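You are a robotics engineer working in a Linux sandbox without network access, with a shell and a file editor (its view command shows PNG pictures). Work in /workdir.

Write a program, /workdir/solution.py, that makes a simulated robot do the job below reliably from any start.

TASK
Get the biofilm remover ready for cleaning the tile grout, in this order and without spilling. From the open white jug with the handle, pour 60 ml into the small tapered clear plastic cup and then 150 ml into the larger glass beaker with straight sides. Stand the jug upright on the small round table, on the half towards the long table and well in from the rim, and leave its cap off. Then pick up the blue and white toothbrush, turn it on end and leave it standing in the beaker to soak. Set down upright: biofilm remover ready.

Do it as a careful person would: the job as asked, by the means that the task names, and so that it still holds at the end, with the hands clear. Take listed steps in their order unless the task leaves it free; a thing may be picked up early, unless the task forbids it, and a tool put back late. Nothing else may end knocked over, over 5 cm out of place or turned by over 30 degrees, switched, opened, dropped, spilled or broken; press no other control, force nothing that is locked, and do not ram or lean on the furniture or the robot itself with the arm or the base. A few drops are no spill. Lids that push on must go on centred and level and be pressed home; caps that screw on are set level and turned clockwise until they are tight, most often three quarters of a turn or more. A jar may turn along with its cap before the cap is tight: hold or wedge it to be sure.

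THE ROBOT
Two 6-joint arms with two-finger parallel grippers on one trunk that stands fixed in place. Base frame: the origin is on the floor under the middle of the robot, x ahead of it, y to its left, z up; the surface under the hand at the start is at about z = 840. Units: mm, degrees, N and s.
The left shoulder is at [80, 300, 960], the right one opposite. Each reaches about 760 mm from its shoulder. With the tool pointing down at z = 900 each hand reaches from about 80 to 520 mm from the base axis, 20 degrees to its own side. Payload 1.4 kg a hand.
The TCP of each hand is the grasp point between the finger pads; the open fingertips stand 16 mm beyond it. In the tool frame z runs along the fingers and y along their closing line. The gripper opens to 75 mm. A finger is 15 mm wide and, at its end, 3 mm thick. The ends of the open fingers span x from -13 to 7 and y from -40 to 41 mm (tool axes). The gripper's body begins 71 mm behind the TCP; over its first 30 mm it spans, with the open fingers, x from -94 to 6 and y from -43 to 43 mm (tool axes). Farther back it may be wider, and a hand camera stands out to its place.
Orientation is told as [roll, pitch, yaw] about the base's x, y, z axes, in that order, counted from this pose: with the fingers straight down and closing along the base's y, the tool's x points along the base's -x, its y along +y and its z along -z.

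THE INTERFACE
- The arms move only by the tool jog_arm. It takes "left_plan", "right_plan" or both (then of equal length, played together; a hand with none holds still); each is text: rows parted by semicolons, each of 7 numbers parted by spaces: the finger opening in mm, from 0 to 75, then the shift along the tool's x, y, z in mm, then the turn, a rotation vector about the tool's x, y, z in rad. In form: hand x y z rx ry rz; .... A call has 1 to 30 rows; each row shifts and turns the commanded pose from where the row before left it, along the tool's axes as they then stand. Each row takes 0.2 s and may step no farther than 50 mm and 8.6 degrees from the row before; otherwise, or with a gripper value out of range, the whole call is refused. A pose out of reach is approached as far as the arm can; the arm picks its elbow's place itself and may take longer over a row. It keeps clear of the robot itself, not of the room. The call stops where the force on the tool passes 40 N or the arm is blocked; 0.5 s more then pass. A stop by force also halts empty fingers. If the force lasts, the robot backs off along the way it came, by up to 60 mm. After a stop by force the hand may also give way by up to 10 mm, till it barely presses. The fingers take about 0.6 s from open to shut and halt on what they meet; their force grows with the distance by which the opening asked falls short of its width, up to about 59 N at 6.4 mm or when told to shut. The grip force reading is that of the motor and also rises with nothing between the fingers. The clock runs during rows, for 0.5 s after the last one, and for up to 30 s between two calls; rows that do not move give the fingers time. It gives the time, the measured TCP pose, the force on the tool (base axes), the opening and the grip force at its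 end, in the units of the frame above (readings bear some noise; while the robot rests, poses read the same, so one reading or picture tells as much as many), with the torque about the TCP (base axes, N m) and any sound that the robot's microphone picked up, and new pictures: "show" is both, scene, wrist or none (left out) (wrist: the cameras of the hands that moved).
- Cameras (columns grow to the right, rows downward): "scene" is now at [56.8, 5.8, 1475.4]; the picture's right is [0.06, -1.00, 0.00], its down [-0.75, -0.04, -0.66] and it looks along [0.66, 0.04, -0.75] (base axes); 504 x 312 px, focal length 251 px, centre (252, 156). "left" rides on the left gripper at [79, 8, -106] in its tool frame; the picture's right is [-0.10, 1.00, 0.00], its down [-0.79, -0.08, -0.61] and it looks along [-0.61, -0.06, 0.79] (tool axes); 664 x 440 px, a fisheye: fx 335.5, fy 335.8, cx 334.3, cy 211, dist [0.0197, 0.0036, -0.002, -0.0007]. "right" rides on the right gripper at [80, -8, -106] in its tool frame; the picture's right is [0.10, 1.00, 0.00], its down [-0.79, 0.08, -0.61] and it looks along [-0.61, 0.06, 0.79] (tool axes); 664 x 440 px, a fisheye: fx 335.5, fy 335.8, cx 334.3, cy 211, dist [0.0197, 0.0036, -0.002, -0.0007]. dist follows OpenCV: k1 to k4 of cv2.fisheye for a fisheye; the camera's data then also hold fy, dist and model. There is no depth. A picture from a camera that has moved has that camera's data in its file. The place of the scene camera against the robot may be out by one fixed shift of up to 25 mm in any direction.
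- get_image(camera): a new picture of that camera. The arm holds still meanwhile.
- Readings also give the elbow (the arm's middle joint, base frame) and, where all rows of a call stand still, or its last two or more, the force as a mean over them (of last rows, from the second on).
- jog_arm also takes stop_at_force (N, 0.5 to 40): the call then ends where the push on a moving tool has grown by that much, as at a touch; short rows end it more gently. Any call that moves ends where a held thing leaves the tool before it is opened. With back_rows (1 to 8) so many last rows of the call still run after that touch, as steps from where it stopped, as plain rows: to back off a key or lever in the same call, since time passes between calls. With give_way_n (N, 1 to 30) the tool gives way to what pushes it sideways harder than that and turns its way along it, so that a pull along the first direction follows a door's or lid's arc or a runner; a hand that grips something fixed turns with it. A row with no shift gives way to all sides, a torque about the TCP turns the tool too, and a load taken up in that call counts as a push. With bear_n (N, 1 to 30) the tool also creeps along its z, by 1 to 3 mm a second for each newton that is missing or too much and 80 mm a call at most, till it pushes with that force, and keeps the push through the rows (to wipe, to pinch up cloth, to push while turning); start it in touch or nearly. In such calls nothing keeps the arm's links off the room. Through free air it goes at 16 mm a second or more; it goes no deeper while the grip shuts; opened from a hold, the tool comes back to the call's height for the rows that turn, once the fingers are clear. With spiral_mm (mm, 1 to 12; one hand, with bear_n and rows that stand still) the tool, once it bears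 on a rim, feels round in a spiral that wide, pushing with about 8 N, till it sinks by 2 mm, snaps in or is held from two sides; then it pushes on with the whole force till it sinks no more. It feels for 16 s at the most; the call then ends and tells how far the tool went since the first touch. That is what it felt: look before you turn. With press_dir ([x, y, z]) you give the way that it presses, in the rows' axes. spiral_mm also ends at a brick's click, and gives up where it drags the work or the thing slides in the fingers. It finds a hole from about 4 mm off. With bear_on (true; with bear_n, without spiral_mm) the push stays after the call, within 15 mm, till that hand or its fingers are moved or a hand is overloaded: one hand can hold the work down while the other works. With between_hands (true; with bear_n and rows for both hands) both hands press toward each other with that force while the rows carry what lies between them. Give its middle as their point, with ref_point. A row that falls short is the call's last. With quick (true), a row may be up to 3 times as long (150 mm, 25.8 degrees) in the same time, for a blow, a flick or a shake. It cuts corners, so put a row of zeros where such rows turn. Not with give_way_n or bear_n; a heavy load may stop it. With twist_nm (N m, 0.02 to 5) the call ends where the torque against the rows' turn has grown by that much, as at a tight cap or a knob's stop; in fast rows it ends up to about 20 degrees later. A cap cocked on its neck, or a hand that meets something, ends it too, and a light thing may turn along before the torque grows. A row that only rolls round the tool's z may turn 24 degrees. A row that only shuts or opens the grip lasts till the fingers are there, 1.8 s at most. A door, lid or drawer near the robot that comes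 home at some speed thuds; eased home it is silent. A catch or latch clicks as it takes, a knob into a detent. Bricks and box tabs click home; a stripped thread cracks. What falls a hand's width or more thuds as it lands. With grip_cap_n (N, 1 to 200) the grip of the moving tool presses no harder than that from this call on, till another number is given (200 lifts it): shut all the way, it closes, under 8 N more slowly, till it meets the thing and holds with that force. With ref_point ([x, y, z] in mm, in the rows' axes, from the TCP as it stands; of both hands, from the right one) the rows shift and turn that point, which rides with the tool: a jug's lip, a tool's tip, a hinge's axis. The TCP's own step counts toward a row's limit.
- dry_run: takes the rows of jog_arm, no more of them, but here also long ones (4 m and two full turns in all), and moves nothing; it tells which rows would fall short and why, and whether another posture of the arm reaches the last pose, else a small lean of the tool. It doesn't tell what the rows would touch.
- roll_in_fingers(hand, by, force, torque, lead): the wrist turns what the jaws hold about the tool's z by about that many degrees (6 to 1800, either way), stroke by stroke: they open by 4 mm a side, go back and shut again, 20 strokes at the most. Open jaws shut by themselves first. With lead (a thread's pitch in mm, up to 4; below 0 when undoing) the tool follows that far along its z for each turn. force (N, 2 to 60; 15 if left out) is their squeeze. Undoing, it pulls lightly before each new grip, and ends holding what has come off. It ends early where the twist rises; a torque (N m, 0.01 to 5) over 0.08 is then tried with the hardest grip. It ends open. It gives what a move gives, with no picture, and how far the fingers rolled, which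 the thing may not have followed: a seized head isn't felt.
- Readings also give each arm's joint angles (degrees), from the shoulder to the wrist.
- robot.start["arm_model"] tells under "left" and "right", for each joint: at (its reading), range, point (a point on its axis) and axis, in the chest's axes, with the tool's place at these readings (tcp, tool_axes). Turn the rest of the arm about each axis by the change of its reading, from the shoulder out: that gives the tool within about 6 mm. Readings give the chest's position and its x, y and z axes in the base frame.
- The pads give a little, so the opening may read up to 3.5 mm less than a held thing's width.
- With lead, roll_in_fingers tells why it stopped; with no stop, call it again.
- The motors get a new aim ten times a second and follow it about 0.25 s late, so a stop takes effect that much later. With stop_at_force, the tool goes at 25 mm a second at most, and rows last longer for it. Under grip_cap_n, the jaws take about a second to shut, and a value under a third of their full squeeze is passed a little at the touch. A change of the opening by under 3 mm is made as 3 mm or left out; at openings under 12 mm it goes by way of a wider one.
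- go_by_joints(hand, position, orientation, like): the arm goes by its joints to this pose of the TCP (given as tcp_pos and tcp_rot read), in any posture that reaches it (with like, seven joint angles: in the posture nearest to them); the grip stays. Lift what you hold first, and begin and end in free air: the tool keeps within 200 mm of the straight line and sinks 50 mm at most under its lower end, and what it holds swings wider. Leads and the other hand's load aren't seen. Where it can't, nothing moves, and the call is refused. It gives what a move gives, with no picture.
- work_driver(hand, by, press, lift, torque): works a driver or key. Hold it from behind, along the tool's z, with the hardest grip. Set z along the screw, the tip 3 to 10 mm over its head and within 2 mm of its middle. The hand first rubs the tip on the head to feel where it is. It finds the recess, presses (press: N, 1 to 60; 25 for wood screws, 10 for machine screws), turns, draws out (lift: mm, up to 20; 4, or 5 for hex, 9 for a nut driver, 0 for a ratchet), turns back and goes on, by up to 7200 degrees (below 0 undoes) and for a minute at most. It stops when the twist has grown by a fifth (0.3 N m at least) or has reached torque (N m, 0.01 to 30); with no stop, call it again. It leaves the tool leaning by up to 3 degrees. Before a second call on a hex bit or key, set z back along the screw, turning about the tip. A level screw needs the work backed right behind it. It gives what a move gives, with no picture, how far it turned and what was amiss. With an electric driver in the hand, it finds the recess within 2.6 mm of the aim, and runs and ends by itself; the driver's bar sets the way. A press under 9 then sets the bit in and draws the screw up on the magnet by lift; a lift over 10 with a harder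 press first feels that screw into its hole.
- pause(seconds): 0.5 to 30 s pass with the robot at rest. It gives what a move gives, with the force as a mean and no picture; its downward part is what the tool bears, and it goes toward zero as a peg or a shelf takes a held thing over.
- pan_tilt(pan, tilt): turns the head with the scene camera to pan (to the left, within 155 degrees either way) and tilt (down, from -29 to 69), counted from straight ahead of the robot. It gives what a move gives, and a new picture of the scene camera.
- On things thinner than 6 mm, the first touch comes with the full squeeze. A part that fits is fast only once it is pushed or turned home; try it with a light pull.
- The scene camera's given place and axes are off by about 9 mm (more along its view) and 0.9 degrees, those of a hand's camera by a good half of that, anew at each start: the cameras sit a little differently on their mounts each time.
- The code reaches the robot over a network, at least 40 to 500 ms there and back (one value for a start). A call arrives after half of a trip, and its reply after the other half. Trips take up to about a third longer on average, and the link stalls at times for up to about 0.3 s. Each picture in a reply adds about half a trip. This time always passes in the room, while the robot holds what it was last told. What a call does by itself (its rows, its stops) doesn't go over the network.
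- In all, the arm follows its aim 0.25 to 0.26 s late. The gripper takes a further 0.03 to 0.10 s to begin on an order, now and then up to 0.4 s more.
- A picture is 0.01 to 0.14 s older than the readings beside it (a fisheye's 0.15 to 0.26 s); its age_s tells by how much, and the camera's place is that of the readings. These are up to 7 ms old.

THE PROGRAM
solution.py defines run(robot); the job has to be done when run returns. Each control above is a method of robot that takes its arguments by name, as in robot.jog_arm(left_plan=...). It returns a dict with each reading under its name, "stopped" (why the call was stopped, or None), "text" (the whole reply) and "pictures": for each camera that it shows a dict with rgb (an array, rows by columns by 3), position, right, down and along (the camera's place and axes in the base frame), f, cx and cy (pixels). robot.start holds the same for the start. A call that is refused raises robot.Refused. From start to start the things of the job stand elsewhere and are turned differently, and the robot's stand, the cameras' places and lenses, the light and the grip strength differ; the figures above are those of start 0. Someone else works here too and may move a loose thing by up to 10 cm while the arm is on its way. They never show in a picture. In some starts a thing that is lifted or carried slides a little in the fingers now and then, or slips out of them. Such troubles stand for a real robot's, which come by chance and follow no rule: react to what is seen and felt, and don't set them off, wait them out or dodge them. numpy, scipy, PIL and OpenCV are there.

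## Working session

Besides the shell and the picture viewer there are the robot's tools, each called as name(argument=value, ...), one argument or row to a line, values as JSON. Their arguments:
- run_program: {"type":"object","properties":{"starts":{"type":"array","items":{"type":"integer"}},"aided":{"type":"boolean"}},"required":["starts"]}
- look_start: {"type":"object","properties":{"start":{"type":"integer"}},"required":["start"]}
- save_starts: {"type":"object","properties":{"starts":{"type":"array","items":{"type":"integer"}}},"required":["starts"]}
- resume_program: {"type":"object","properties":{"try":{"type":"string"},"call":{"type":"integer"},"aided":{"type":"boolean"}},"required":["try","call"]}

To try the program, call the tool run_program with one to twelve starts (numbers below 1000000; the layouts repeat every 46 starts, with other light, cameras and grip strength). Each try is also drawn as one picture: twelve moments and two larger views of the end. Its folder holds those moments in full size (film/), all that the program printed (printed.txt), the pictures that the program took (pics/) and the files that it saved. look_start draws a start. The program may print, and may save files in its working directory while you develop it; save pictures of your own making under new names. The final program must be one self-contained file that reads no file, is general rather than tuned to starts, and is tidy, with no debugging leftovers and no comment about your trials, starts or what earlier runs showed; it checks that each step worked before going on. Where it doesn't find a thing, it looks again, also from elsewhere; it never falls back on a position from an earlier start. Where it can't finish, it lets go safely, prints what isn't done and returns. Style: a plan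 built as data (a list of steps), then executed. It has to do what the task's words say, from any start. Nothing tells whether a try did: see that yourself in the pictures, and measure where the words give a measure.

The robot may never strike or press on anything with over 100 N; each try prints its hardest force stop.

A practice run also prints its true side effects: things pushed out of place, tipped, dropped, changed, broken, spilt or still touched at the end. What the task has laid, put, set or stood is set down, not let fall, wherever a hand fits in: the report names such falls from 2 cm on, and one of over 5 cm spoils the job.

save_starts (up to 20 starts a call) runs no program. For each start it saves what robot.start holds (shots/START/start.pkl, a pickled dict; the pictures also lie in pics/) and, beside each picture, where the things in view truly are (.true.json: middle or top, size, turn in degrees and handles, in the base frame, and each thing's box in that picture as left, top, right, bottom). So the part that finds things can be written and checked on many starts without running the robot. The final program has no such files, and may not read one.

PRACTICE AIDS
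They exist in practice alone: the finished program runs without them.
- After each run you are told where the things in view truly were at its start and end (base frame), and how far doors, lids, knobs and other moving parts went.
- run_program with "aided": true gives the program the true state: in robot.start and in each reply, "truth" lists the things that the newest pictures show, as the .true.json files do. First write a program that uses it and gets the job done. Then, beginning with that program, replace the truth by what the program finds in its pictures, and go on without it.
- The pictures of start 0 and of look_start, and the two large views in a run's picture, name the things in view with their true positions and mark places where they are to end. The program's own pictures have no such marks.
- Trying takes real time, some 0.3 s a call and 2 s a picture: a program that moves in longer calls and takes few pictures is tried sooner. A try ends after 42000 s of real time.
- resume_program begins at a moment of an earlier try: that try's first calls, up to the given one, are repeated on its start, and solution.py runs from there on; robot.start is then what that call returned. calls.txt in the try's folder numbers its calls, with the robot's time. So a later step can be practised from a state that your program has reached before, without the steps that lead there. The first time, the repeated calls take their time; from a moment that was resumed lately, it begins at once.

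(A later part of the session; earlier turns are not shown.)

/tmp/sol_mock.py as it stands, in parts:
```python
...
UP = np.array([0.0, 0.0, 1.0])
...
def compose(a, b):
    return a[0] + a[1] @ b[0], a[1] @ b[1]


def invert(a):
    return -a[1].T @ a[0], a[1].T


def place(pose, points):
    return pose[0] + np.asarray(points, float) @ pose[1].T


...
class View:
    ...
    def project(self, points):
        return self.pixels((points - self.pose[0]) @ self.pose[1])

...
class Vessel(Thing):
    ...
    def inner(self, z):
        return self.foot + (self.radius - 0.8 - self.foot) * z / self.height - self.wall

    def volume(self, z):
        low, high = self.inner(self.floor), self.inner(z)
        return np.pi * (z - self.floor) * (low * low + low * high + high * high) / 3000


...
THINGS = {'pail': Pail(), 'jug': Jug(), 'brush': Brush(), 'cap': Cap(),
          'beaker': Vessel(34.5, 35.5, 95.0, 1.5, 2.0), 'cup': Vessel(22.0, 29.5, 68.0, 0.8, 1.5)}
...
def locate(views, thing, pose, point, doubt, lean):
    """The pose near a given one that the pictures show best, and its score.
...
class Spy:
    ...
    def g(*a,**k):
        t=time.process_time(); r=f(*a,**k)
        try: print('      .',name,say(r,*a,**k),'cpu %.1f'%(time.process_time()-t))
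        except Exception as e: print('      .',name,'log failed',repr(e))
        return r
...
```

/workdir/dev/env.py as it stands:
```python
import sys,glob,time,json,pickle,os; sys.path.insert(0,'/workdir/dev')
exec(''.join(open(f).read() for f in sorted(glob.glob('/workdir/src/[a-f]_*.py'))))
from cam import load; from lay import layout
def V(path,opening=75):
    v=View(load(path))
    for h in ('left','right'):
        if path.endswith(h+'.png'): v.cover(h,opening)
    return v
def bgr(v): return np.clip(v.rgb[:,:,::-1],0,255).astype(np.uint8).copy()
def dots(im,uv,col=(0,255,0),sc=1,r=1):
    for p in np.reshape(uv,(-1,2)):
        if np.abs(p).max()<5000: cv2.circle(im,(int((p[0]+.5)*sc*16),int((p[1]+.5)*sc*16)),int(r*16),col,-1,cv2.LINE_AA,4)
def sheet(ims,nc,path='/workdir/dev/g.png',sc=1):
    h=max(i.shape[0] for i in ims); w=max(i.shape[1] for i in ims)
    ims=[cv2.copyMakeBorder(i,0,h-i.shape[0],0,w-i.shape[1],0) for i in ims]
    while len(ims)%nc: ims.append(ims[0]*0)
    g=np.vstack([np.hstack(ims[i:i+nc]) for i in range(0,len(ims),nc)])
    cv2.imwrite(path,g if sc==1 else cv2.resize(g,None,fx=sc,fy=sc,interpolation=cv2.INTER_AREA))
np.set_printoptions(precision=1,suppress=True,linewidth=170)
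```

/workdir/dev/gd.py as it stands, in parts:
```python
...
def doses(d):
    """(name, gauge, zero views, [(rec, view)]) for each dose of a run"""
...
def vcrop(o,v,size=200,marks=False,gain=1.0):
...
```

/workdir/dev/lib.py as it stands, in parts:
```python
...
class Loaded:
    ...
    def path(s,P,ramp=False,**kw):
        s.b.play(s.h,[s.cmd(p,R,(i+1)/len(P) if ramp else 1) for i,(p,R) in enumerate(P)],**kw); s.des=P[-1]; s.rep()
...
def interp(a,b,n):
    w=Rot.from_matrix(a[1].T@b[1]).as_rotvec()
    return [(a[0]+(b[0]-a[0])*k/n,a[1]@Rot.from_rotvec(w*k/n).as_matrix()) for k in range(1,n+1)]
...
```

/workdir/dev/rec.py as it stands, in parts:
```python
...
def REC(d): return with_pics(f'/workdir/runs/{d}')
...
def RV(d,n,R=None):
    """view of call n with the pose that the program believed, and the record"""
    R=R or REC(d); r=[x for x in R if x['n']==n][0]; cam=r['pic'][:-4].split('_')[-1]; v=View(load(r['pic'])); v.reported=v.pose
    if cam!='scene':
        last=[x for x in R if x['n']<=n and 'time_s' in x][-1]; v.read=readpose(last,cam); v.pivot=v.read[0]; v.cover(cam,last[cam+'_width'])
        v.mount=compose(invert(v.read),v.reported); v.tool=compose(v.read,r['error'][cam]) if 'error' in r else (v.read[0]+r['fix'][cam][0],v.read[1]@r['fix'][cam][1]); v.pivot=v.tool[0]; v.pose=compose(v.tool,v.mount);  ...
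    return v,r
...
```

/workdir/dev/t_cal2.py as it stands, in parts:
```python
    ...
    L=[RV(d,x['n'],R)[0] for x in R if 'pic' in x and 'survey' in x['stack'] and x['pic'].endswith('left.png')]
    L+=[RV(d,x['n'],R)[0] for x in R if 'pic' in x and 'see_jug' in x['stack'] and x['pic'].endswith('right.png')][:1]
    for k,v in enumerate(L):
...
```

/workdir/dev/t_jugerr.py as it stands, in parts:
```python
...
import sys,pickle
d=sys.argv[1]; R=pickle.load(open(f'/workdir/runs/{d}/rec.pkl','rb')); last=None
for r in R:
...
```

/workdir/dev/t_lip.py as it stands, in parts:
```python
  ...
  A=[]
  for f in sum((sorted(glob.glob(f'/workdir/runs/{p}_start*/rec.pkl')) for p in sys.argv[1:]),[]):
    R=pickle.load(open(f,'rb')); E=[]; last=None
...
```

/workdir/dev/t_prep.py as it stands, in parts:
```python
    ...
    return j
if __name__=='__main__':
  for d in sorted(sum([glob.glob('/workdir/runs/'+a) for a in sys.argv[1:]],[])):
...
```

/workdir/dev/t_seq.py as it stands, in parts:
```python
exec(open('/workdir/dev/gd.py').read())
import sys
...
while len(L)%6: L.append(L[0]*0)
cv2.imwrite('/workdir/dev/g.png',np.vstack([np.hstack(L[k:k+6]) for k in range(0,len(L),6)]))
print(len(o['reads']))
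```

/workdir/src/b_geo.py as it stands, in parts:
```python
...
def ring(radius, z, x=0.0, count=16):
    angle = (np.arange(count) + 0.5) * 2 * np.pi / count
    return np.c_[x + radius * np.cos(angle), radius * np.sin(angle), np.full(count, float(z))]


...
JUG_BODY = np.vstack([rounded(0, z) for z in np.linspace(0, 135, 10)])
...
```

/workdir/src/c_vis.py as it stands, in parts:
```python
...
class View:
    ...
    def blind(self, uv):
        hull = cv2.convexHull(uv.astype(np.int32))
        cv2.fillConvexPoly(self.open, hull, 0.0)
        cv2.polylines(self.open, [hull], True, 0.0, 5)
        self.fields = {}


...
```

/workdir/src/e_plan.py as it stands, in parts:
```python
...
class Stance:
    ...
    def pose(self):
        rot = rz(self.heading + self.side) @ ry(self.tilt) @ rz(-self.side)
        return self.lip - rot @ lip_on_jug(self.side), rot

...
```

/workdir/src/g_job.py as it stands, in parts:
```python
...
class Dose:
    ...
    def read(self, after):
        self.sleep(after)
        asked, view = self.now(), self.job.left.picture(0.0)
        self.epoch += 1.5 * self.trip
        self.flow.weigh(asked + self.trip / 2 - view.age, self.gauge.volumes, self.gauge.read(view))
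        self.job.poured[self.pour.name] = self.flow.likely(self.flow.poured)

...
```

View /workdir/dev/g_cup.png

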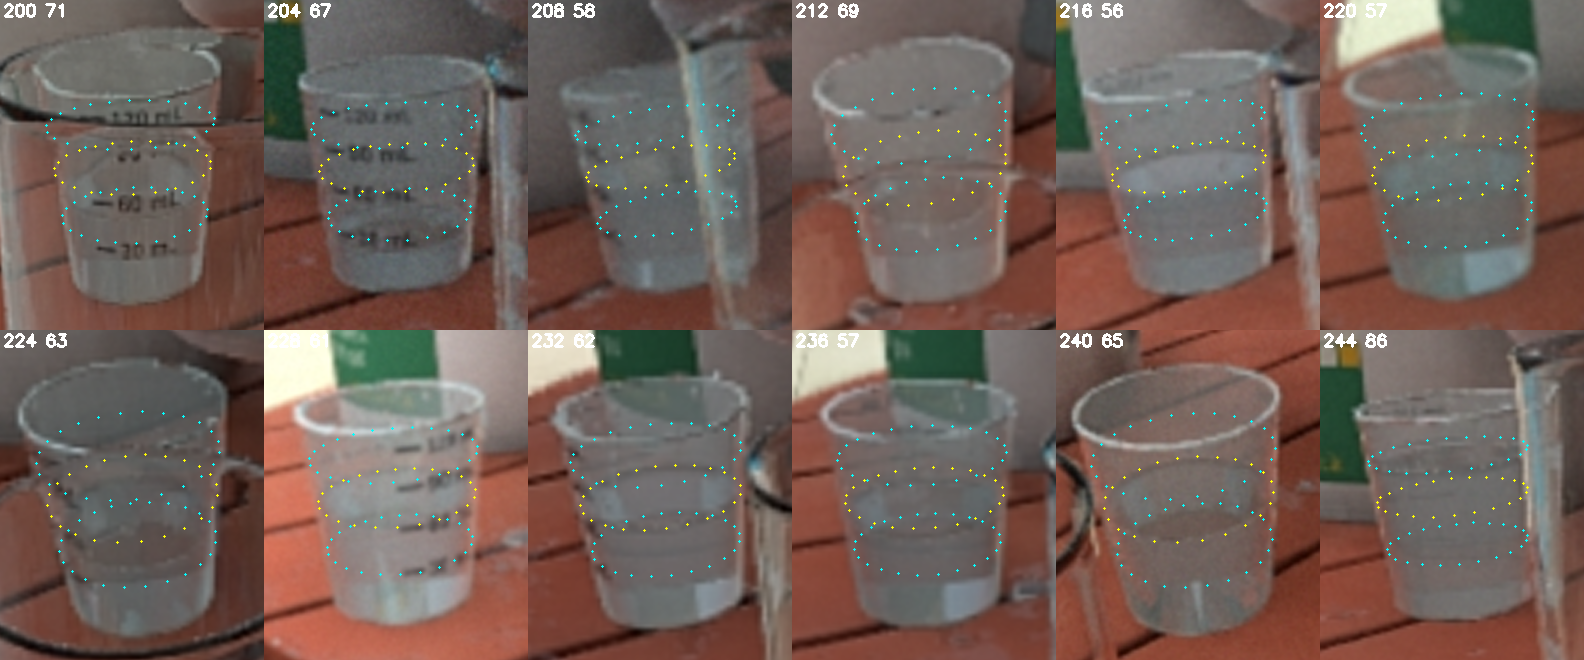

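View /workdir/dev/g_beaker.png

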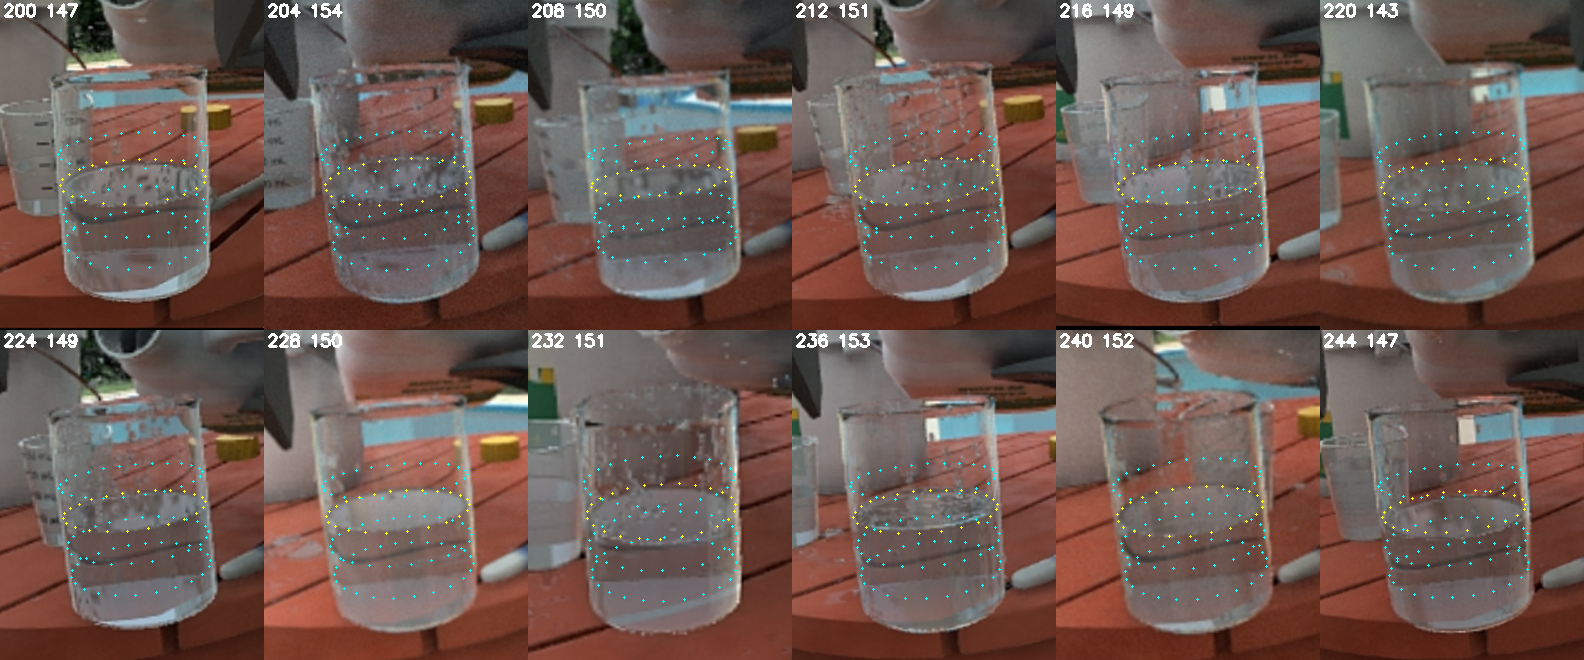

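```bash
cd /workdir; cat dev/rec.py; cat > dev/t_cupviews.py <<'E'
exec(open('/workdir/dev/gd.py').read())
import sys
rows=[]
for d in sys.argv[1:]:
    R=REC(d); o=[o for o in doses(d) if o['name']=='cup'][0]; last=o['reads'][-1][0]['n']; C=[]
    for r in R:
        if 'pic' in r and r['n']>last and 'cup' in r['places'] and 'scene' not in r['pic']:
            v=RV(d,r['n'],R)[0]; p=r['places']['cup']; q=v.project(p[0]+30*UP)
            if 30<q[0]<630 and 30<q[1]<410 and (p[0]-v.pose[0])@v.pose[1][:,2]>0:
                C.append((np.linalg.norm(p[0]-v.pose[0]),r['n'],v,p))
    C.sort(key=lambda c:c[0]); L=[]; eyes=[]
    for dist,n,v,p in C:
        if any(np.linalg.norm(v.pose[0]-e)<40 for e in eyes): continue
        eyes.append(v.pose[0]); pose,sc=locate([v],THINGS['cup'],p,np.array([0,0,40.]),8,1.0)
        if sc<.2: continue
        im=vcrop(dict(o,pose=pose),v,280,False,1.3); cv2.putText(im,'%s #%d'%(d.split('start')[1],n),(3,16),0,.55,(255,255,255),2); L.append(im)
        if len(L)==7: break
    while len(L)<7: L.append(np.zeros((280,224,3),np.uint8))
    rows.append(np.hstack(L))
cv2.imwrite('/workdir/dev/g.png',np.vstack(rows))
E
python3 dev/t_cupviews.py 033_start204 033_start212 033_start208 033_start200
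```

```text
exec(open('/workdir/dev/env.py').read())
TRUE=dict(jug='biofilm remover jug',beaker='lab beaker',cup='dosing cup',brush='toothbrush',cap='jug cap')
from cam import with_pics
def REC(d): return with_pics(f'/workdir/runs/{d}')
def rpy(r): return rz(r[2])@ry(r[1])@rx(r[0])@FINGERS_DOWN
def readpose(r,h): return np.array(r[h+'_tcp_pos']),rpy(r[h+'_tcp_rot'])
def tr(r,n):
    for t in r.get('truth') or []:
        if t['name']==TRUE.get(n,n): return t
def true_jug(t,R0):
    c=np.array(t['centre']); hv=np.array(t['handles'][0])-c
    def res(w):
        R=turn(w)@R0
        return np.r_[R@[-28.5,0,84]-hv,1.5*wrap(bearing(-R[:,0])-t['yaw']),1.5*(math.degrees(math.acos(min(1,R[2,2])))-t['tilt'])]
    R=turn(least_squares(res,np.zeros(3)+1e-2).x)@R0
    return c-R@[0,0,98],R
def RV(d,n,R=None):
    """view of call n with the pose that the program believed, and the record"""
    R=R or REC(d); r=[x for x in R if x['n']==n][0]; cam=r['pic'][:-4].split('_')[-1]; v=View(load(r['pic'])); v.reported=v.pose
    if cam!='scene':
        last=[x for x in R if x['n']<=n and 'time_s' in x][-1]; v.read=readpose(last,cam); v.pivot=v.read[0]; v.cover(cam,last[cam+'_width'])
        v.mount=compose(invert(v.read),v.reported); v.tool=compose(v.read,r['error'][cam]) if 'error' in r else (v.read[0]+r['fix'][cam][0],v.read[1]@r['fix'][cam][1]); v.pivot=v.tool[0]; v.pose=compose(v.tool,v.mount); v.time=last['time_s']
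    return v,r
def truths(R,n):
    T={}
    for x in R:
        if x['n']<=n:
            for t in x.get('truth') or []: T[t['name']]=t
    out={k:(on_table(T[v]['centre']),rz(T[v]['yaw']+180*(k=='jug'))) for k,v in TRUE.items() if v in T}
    if 'pail handle' in T: out['pail']=(on_table(T['pail handle']['pivot']),rz(0))
    return out
def show(im,v,thing,pose,col=(0,255,0),sc=1,r=.7):
    eye=place(invert(pose),v.pose[0]); o=thing.outline(eye)
    if len(o): dots(im,v.project(place(pose,o[:,:3])),col,sc,r)
    else: dots(im,v.project(place(pose,thing.marks(eye)[0][1])),col,sc,r)
def crop(im,uv,w=100,h=None):
    h=h or w; u,v=np.clip(uv,[w,h],[im.shape[1]-w,im.shape[0]-h]).astype(int); return im[v-h:v+h,u-w:u+w].copy()
```

View /workdir/dev/g.png

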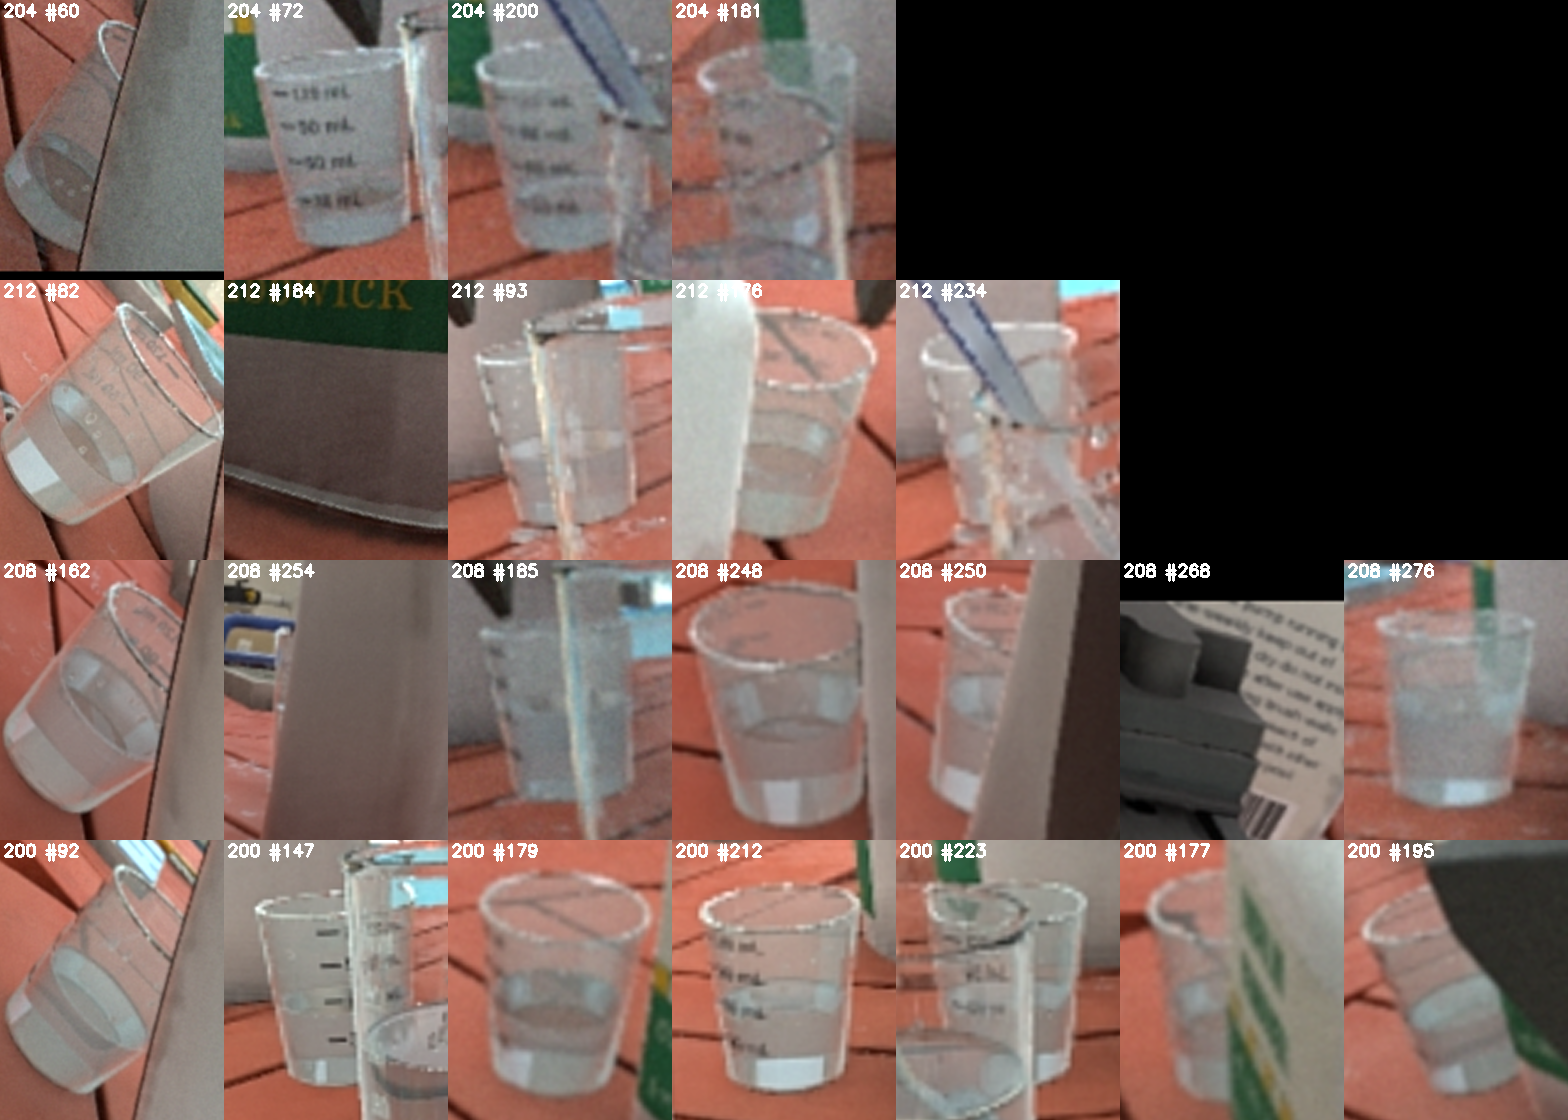

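```bash
cd /workdir; cat > dev/own.py <<'E'
exec(open('/workdir/dev/gd.py').read())
def own_views(d,o):
    """right-camera views at the poised stance before and after a dose"""
    R=REC(d); first=o['reads'][0][0]['n']; last=o['reads'][-1][0]['n']
    B=[r for r in R if 'pic' in r and r['pic'].endswith('right.png') and r['n']<first][-3:]
    A=[r for r in R if 'pic' in r and r['pic'].endswith('right.png') and r['n']>last][:3]
    def mk(r):
        v=RV(d,r['n'],R)[0]; last=[x for x in R if x['n']<=r['n'] and 'time_s' in x][-1]
        if r['grip'] is not None:
            v.jug=compose(v.tool,invert(r['grip'])); v.blind(v.project(place(v.jug,JUG_BODY)))
        return v
    return [mk(r) for r in B],[mk(r) for r in A]
def upcrop(ves,pose,v,size=300,mls=(30,60,90),gain=1.3):
    a,b=v.project(pose[0]),v.project(place(pose,[0,0,ves.height])); c=(a+b)/2; u=(b-a); L=np.linalg.norm(u); u/=L
    w=np.linalg.norm(v.project(pose[0]+30*v.pose[1][:,0])-a)*2
    sc=size*.72/w; A=sc*np.array([[-u[1],u[0]],[-u[0],-u[1]]]); M=np.c_[A,np.array([size*.4,size/2])-A@c]
    im=cv2.warpAffine(np.clip(v.rgb[:,:,::-1]*gain,0,255).astype(np.uint8),M,(int(size*.8),size),flags=cv2.INTER_CUBIC)
    for ml in mls:
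        z=np.interp(ml,ves.volume(np.arange(90.)),np.arange(90.))
        for p in v.project(place(pose,ring(ves.inner(z),z,count=20))): cv2.circle(im,tuple((M@np.r_[p,1]).round().astype(int)),1,(0,255,255) if ml in(60,150) else (255,255,0),-1)
    return im
def sheet2(L,n,path='/workdir/dev/g.png'):
    L=list(L)
    while len(L)%n: L.append(L[0]*0)
    cv2.imwrite(path,np.vstack([np.hstack(L[k:k+n]) for k in range(0,len(L),n)]))
def cup_doses(*pats):
    for p in pats:
        for d in sorted(glob.glob(f'/workdir/runs/{p}_start*')):
            d=os.path.basename(d)
            if os.path.exists(f'/workdir/runs/{d}/rec.pkl'):
                for o in doses(d):
                    if o['name']=='cup': yield d,o
if __name__=='__main__':
    import sys; L=[]
    for d,o in cup_doses(*sys.argv[1:]):
        B,A=own_views(d,o)
        if not A: continue
        v=A[0]; pose,sc=locate([v],o['vessel'],o['pose'],np.array([0,0,40.]),10,1.5)
        im=upcrop(o['vessel'],pose,v,330,(60,)); cv2.putText(im,'%s %.0f s%.2f'%(d[1:3]+'/'+d.split('start')[1],o['reads'][-1][0]['dose']['poured'],sc),(3,16),0,.55,(255,255,255),2); L.append(im)
    sheet2(L,6)
E
python3 dev/own.py 033 032; sed -n 1,222p src/c_vis.py
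```

```text
# ---------------------------------------------------------------- pictures

PLANK, PLANK_SKEW = 72.6, 18.6


def blur(image, sigma):
    return cv2.GaussianBlur(image, (0, 0), sigma)


def unit(vectors):
    return vectors / (np.linalg.norm(vectors, axis=-1, keepdims=True) + 1e-9)


def lookup(image, uv):
    """Image values at pixel positions of any shape; zero outside the picture."""
    flat = uv.reshape(-1, 2).astype(np.float32)
    rows = np.zeros(((len(flat) // 1024 + 1) * 1024, 2), np.float32)
    rows[:len(flat)] = flat
    values = cv2.remap(image, rows.reshape(-1, 1024, 2), None, cv2.INTER_LINEAR)
    return values.reshape(len(rows), -1)[:len(flat)].reshape(uv.shape[:-1] + image.shape[2:])


class View:
    """A picture with its camera. `pose` starts as the robot reports it and can be corrected from what is seen."""

    def __init__(self, picture):
        self.rgb = np.asarray(picture['rgb'], np.float32)
        axes = np.array([picture['right'], picture['down'], picture['along']], float).T
        self.pose = np.array(picture['position'], float), Rotation.from_matrix(axes).as_matrix()
        self.pivot = self.pose[0]
        self.focal = np.array([picture['f'], picture.get('fy', picture['f'])])
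        self.centre = np.array([picture['cx'], picture['cy']]) - 0.5
        self.lens = picture.get('dist') if picture.get('model') == 'fisheye' else None
        self.age = picture.get('age_s', 0.0)
        self.open = np.ones(self.rgb.shape[:2], np.float32)
        self.fields = {}

    def bend(self, angle):
        k, square = self.lens, angle * angle
        return angle * (1 + square * (k[0] + square * (k[1] + square * (k[2] + square * k[3]))))

    def pixels(self, local):
        """Pixel positions of points given in the camera's frame."""
        if self.lens is None:
            scale = 1 / np.maximum(local[..., 2:], 1.0)
        else:
            off = np.hypot(local[..., :1], local[..., 1:2]) + 1e-6
            scale = self.bend(np.minimum(np.arctan2(off, local[..., 2:]), 1.5)) / off
        return self.centre + self.focal * scale * local[..., :2]

    def project(self, points):
        return self.pixels((points - self.pose[0]) @ self.pose[1])

    def rays(self, uv):
        """Directions, in the camera's frame, of pixel positions."""
        flat = (uv - self.centre) / self.focal
        off = np.linalg.norm(flat, axis=-1, keepdims=True) + 1e-9
        angle = np.arctan(off) if self.lens is None else off
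        for _ in range(0 if self.lens is None else 3):
            angle = angle * off / self.bend(angle)
        return np.concatenate([flat / off * np.sin(angle), np.cos(angle)], -1)

    def ground(self, uv, height=0.0):
        """Where the rays through pixels meet a level plane; very far away for those that do not."""
        rays = self.rays(uv) @ self.pose[1].T
        return self.pose[0] + rays * (self.pose[0][2] - TABLE - height) / np.maximum(-rays[..., 2:], 1e-3)

    def field(self, name):
        if name not in self.fields:
            self.fields[name] = getattr(self, 'make_' + name)().astype(np.float32)
        return self.fields[name]

    def make_smooth(self):
        return blur(self.rgb, 0.7)

    def make_red(self):
        r, g, _ = cv2.split(self.field('smooth'))
        return np.clip(((r - g) / (r + g + 12) - 0.12) / 0.16, 0, 1)

    def make_blue(self):
        r, g, b = cv2.split(blur(self.rgb, 0.6))
        return np.clip((b - np.maximum(r, g)) / (b + r + 12) / 0.14, 0, 1)

    def make_yellow(self):
        r, g, b = cv2.split(blur(self.rgb, 0.6))
        return np.clip(((g - b) / (g + b + 12) - 0.22) / 0.15, 0, 1) * (r > g)

    def make_green(self):
        r, g, b = cv2.split(blur(self.rgb, 0.6))
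        return np.clip(((g - np.maximum(r, b)) / (g + r + 12) - 0.04) / 0.08, 0, 1)

    def make_pale(self):
        r, g, b = cv2.split(blur(self.rgb, 0.6))
        high, low = np.maximum(np.maximum(r, g), b), np.minimum(np.minimum(r, g), b)
        return np.clip((0.24 - (high - low) / (high + low + 12)) / 0.12, 0, 1) * np.clip(high / 25 - 1, 0, 1)

    def make_light(self):
        return np.log(self.rgb + 14)

    def make_edges(self):
        """Edge strength against the surroundings, with its direction as a doubled angle."""
        smooth = blur(self.field('light'), 0.7)
        gx, gy = (cv2.Scharr(smooth, -1, *order) / 32 for order in ((1, 0), (0, 1)))
        xx, yy, xy = ((a * b).mean(2) for a, b in ((gx, gx), (gy, gy), (gx, gy)))
        level = np.maximum(blur(xx + yy, 2.0) * 1.5, xx + yy) + 0.014 ** 2
        return np.dstack([xx - yy, 2 * xy]) / level[..., None] * self.open[..., None]

    def edges(self, sigma):
        if sigma not in self.fields:
            self.fields[sigma] = blur(self.field('edges'), sigma) * math.hypot(1.2, sigma) / 1.2
        return self.fields[sigma]

    def cover(self, hand, opening):
        """Blinds the parts of a hand's picture that show its own gripper."""
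        side = 1 if hand == 'left' else -1
        axes = np.array([[-0.10 * side, 1.0, 0.0], [-0.79, -0.08 * side, -0.61], [-0.61, -0.06 * side, 0.79]]).T
        inner = opening / 2 - 2
        parts = [block((-94, 10), (-66, 66), (-72, -66), 12)]
        parts += [np.array([[x, way * (inner + y), z] for x, y, z in
                            ((9, 0, 18), (-15, 0, 18), (9, 7, 18), (9, 0, -70), (9, 30, -70), (-94, 0, -70),
                             (-94, 30, -70))]) for way in (-1, 1)]
        for part in parts:
            self.blind(self.pixels((part - CAMERA_ON_TOOL[hand]) @ axes))

    def blind(self, uv):
        hull = cv2.convexHull(uv.astype(np.int32))
        cv2.fillConvexPoly(self.open, hull, 0.0)
        cv2.polylines(self.open, [hull], True, 0.0, 5)
        self.fields = {}


def refine(score, start, spread, rounds=8, count=160):
    """Climbs to the nearest peak of a score that takes many parameter sets at once."""
    random = np.random.default_rng(0)
    middle, shape = np.array(start, float), np.diag(np.square(np.array(spread, float)))
    for _ in range(rounds):
        tries = middle + random.standard_normal((count, len(middle))) @ np.linalg.cholesky(shape).T
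        best = tries[np.argsort(-score(tries))[:count // 8]]
        shape = 0.25 * shape + 0.75 * (best - middle).T @ (best - middle) / len(best)
        middle = best.mean(0)
    return middle, float(score(middle[None])[0])


def plank_marks(view):
    """Pixels on the dark gaps between red planks, and pixels a little further along each gap."""
    smooth = blur(view.field('light')[..., 0], 1.1)
    xx, yy, xy = (cv2.Sobel(smooth, -1, *order) / 4 for order in ((2, 0), (0, 2), (1, 1)))
    depth = (xx + yy) / 2 + np.hypot((xx - yy) / 2, xy)
    v, u = np.nonzero((depth > 0.018) & (view.open > 0))
    angle = 0.5 * np.arctan2(2 * xy[v, u], xx[v, u] - yy[v, u])
    uv, across = np.c_[u, v].astype(float), np.c_[np.cos(angle), np.sin(angle)]
    before, here, after = (lookup(depth, uv + k * across) for k in (-1, 0, 1))
    sides = [lookup(view.field('red'), uv + k * across) for k in (-5, 5)]
    keep = (here > before) & (here >= after) & (np.minimum(*sides) > 0.8)
    uv += across * np.clip(0.5 * (before - after) / (before - 2 * here + after - 1e-9), -1, 1)[:, None]
    return uv[keep], (uv + 2 * across[:, ::-1] * [1, -1])[keep]


def plank_heading(view, table):
    """Azimuth of the small table's planks, from a camera whose pose is about right."""
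    points = view.ground(plank_marks(view)[0])
    points = points[inside(table, points) > 10][:, :2]
    azimuths = bearing(table[1][:, 0]) + PLANK_SKEW + np.arange(-25, 25, 0.2)
    across = points @ np.array([np.sin(np.radians(azimuths)), -np.cos(np.radians(azimuths))])
    strength = [np.abs(np.exp(2j * np.pi * across / (PLANK * k)).sum(0)) for k in np.arange(0.94, 1.07, 0.01)]
    return float(azimuths[np.max(strength, axis=0).argmax()])


def plank_poses(view, table, doubt):
    """Poses of a camera under which the planks lie flat, evenly spaced and along their heading, and how well they do.

    `doubt` is how far, in degrees, the camera's pose may be out.
    """
    marks = [view.rays(uv) @ view.pose[1].T for uv in plank_marks(view)]
    eye, high = view.pose[0], view.pose[0][2] - TABLE
    along, across = (table[1] @ rz(PLANK_SKEW)).T[:2]
    spots = [ray * high / np.maximum(-ray[:, 2:], 1e-3) for ray in marks]
    keep = ((marks[0][:, 2] < -0.17) & (inside(table, eye + spots[0]) > -40)
            & (np.abs(unit(spots[1] - spots[0]) @ along) > 0.92))
    rays = marks[0][keep]
    if len(rays) < 60:
        return []
    rays = rays[np.linspace(0, len(rays) - 1, min(len(rays), 240)).astype(int)]
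    limits = np.array([doubt, doubt, doubt, 3.0 + doubt])

    def phases(sets):
        turned = np.einsum('nij,mj->nmi', turn(sets[:, :3]), rays)
        return (turned @ across) * (high + sets[:, 3:4]) / np.maximum(-turned[..., 2], 0.05) * 2 * np.pi / PLANK

    def score(sets):
        return np.abs(np.exp(1j * phases(sets)).mean(1)) - 0.01 * np.square(sets / limits).sum(1)

    def polish(guess):
        reach = high / -(rays @ turn(guess[:3]).T)[:, 2]
        pixel = np.maximum(reach / view.focal[0] * np.hypot(1, reach / high * np.abs(rays @ across)), 0.5)

        def misses(p):
            return np.angle(np.exp(1j * (phases(p[None])[0] - p[4]))) * PLANK / (2 * np.pi) / pixel

        def softened(p, scale):
            miss = misses(p) / scale
            return np.r_[scale * np.sign(miss) * np.sqrt(np.log1p(miss ** 2)), 1.5 * p[:4] / limits]

        fit = np.r_[guess, np.angle(np.exp(1j * phases(guess[None])).mean())]
        for scale in (2.0, 1.0):
            fit = least_squares(softened, fit, args=(scale,), max_nfev=25).x
        good = np.abs(misses(fit)) < 1.5
        lines = np.round((phases(fit[None])[0] - fit[4])[good] / (2 * np.pi))
        return fit[:4], good.mean() * (np.sum(np.unique(lines, return_counts=True)[1] >= 8) >= 3)

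    sets = np.random.default_rng(0).standard_normal((2500, 4)) * limits
    scores, found = score(sets), []
    for _ in range(4):
        best = sets[np.argmax(scores)]
        scores[np.linalg.norm((sets - best) / limits, axis=1) < 0.7] = -9
        fit, flat = polish(refine(score, best, limits / 3, 6, 80)[0])
        if flat > 0.5 and np.linalg.norm(fit / limits) < 4.5 and all(np.linalg.norm(fit - old) > 1.5 for old, _ in found):
            found.append((fit, flat))
    return [((np.r_[(view.pivot + turn(fit[:3]) @ (eye - view.pivot))[:2], eye[2] + fit[3]], turn(fit[:3]) @ view.pose[1]),
             flat) for fit, flat in sorted(found, key=lambda one: -one[1])]
```

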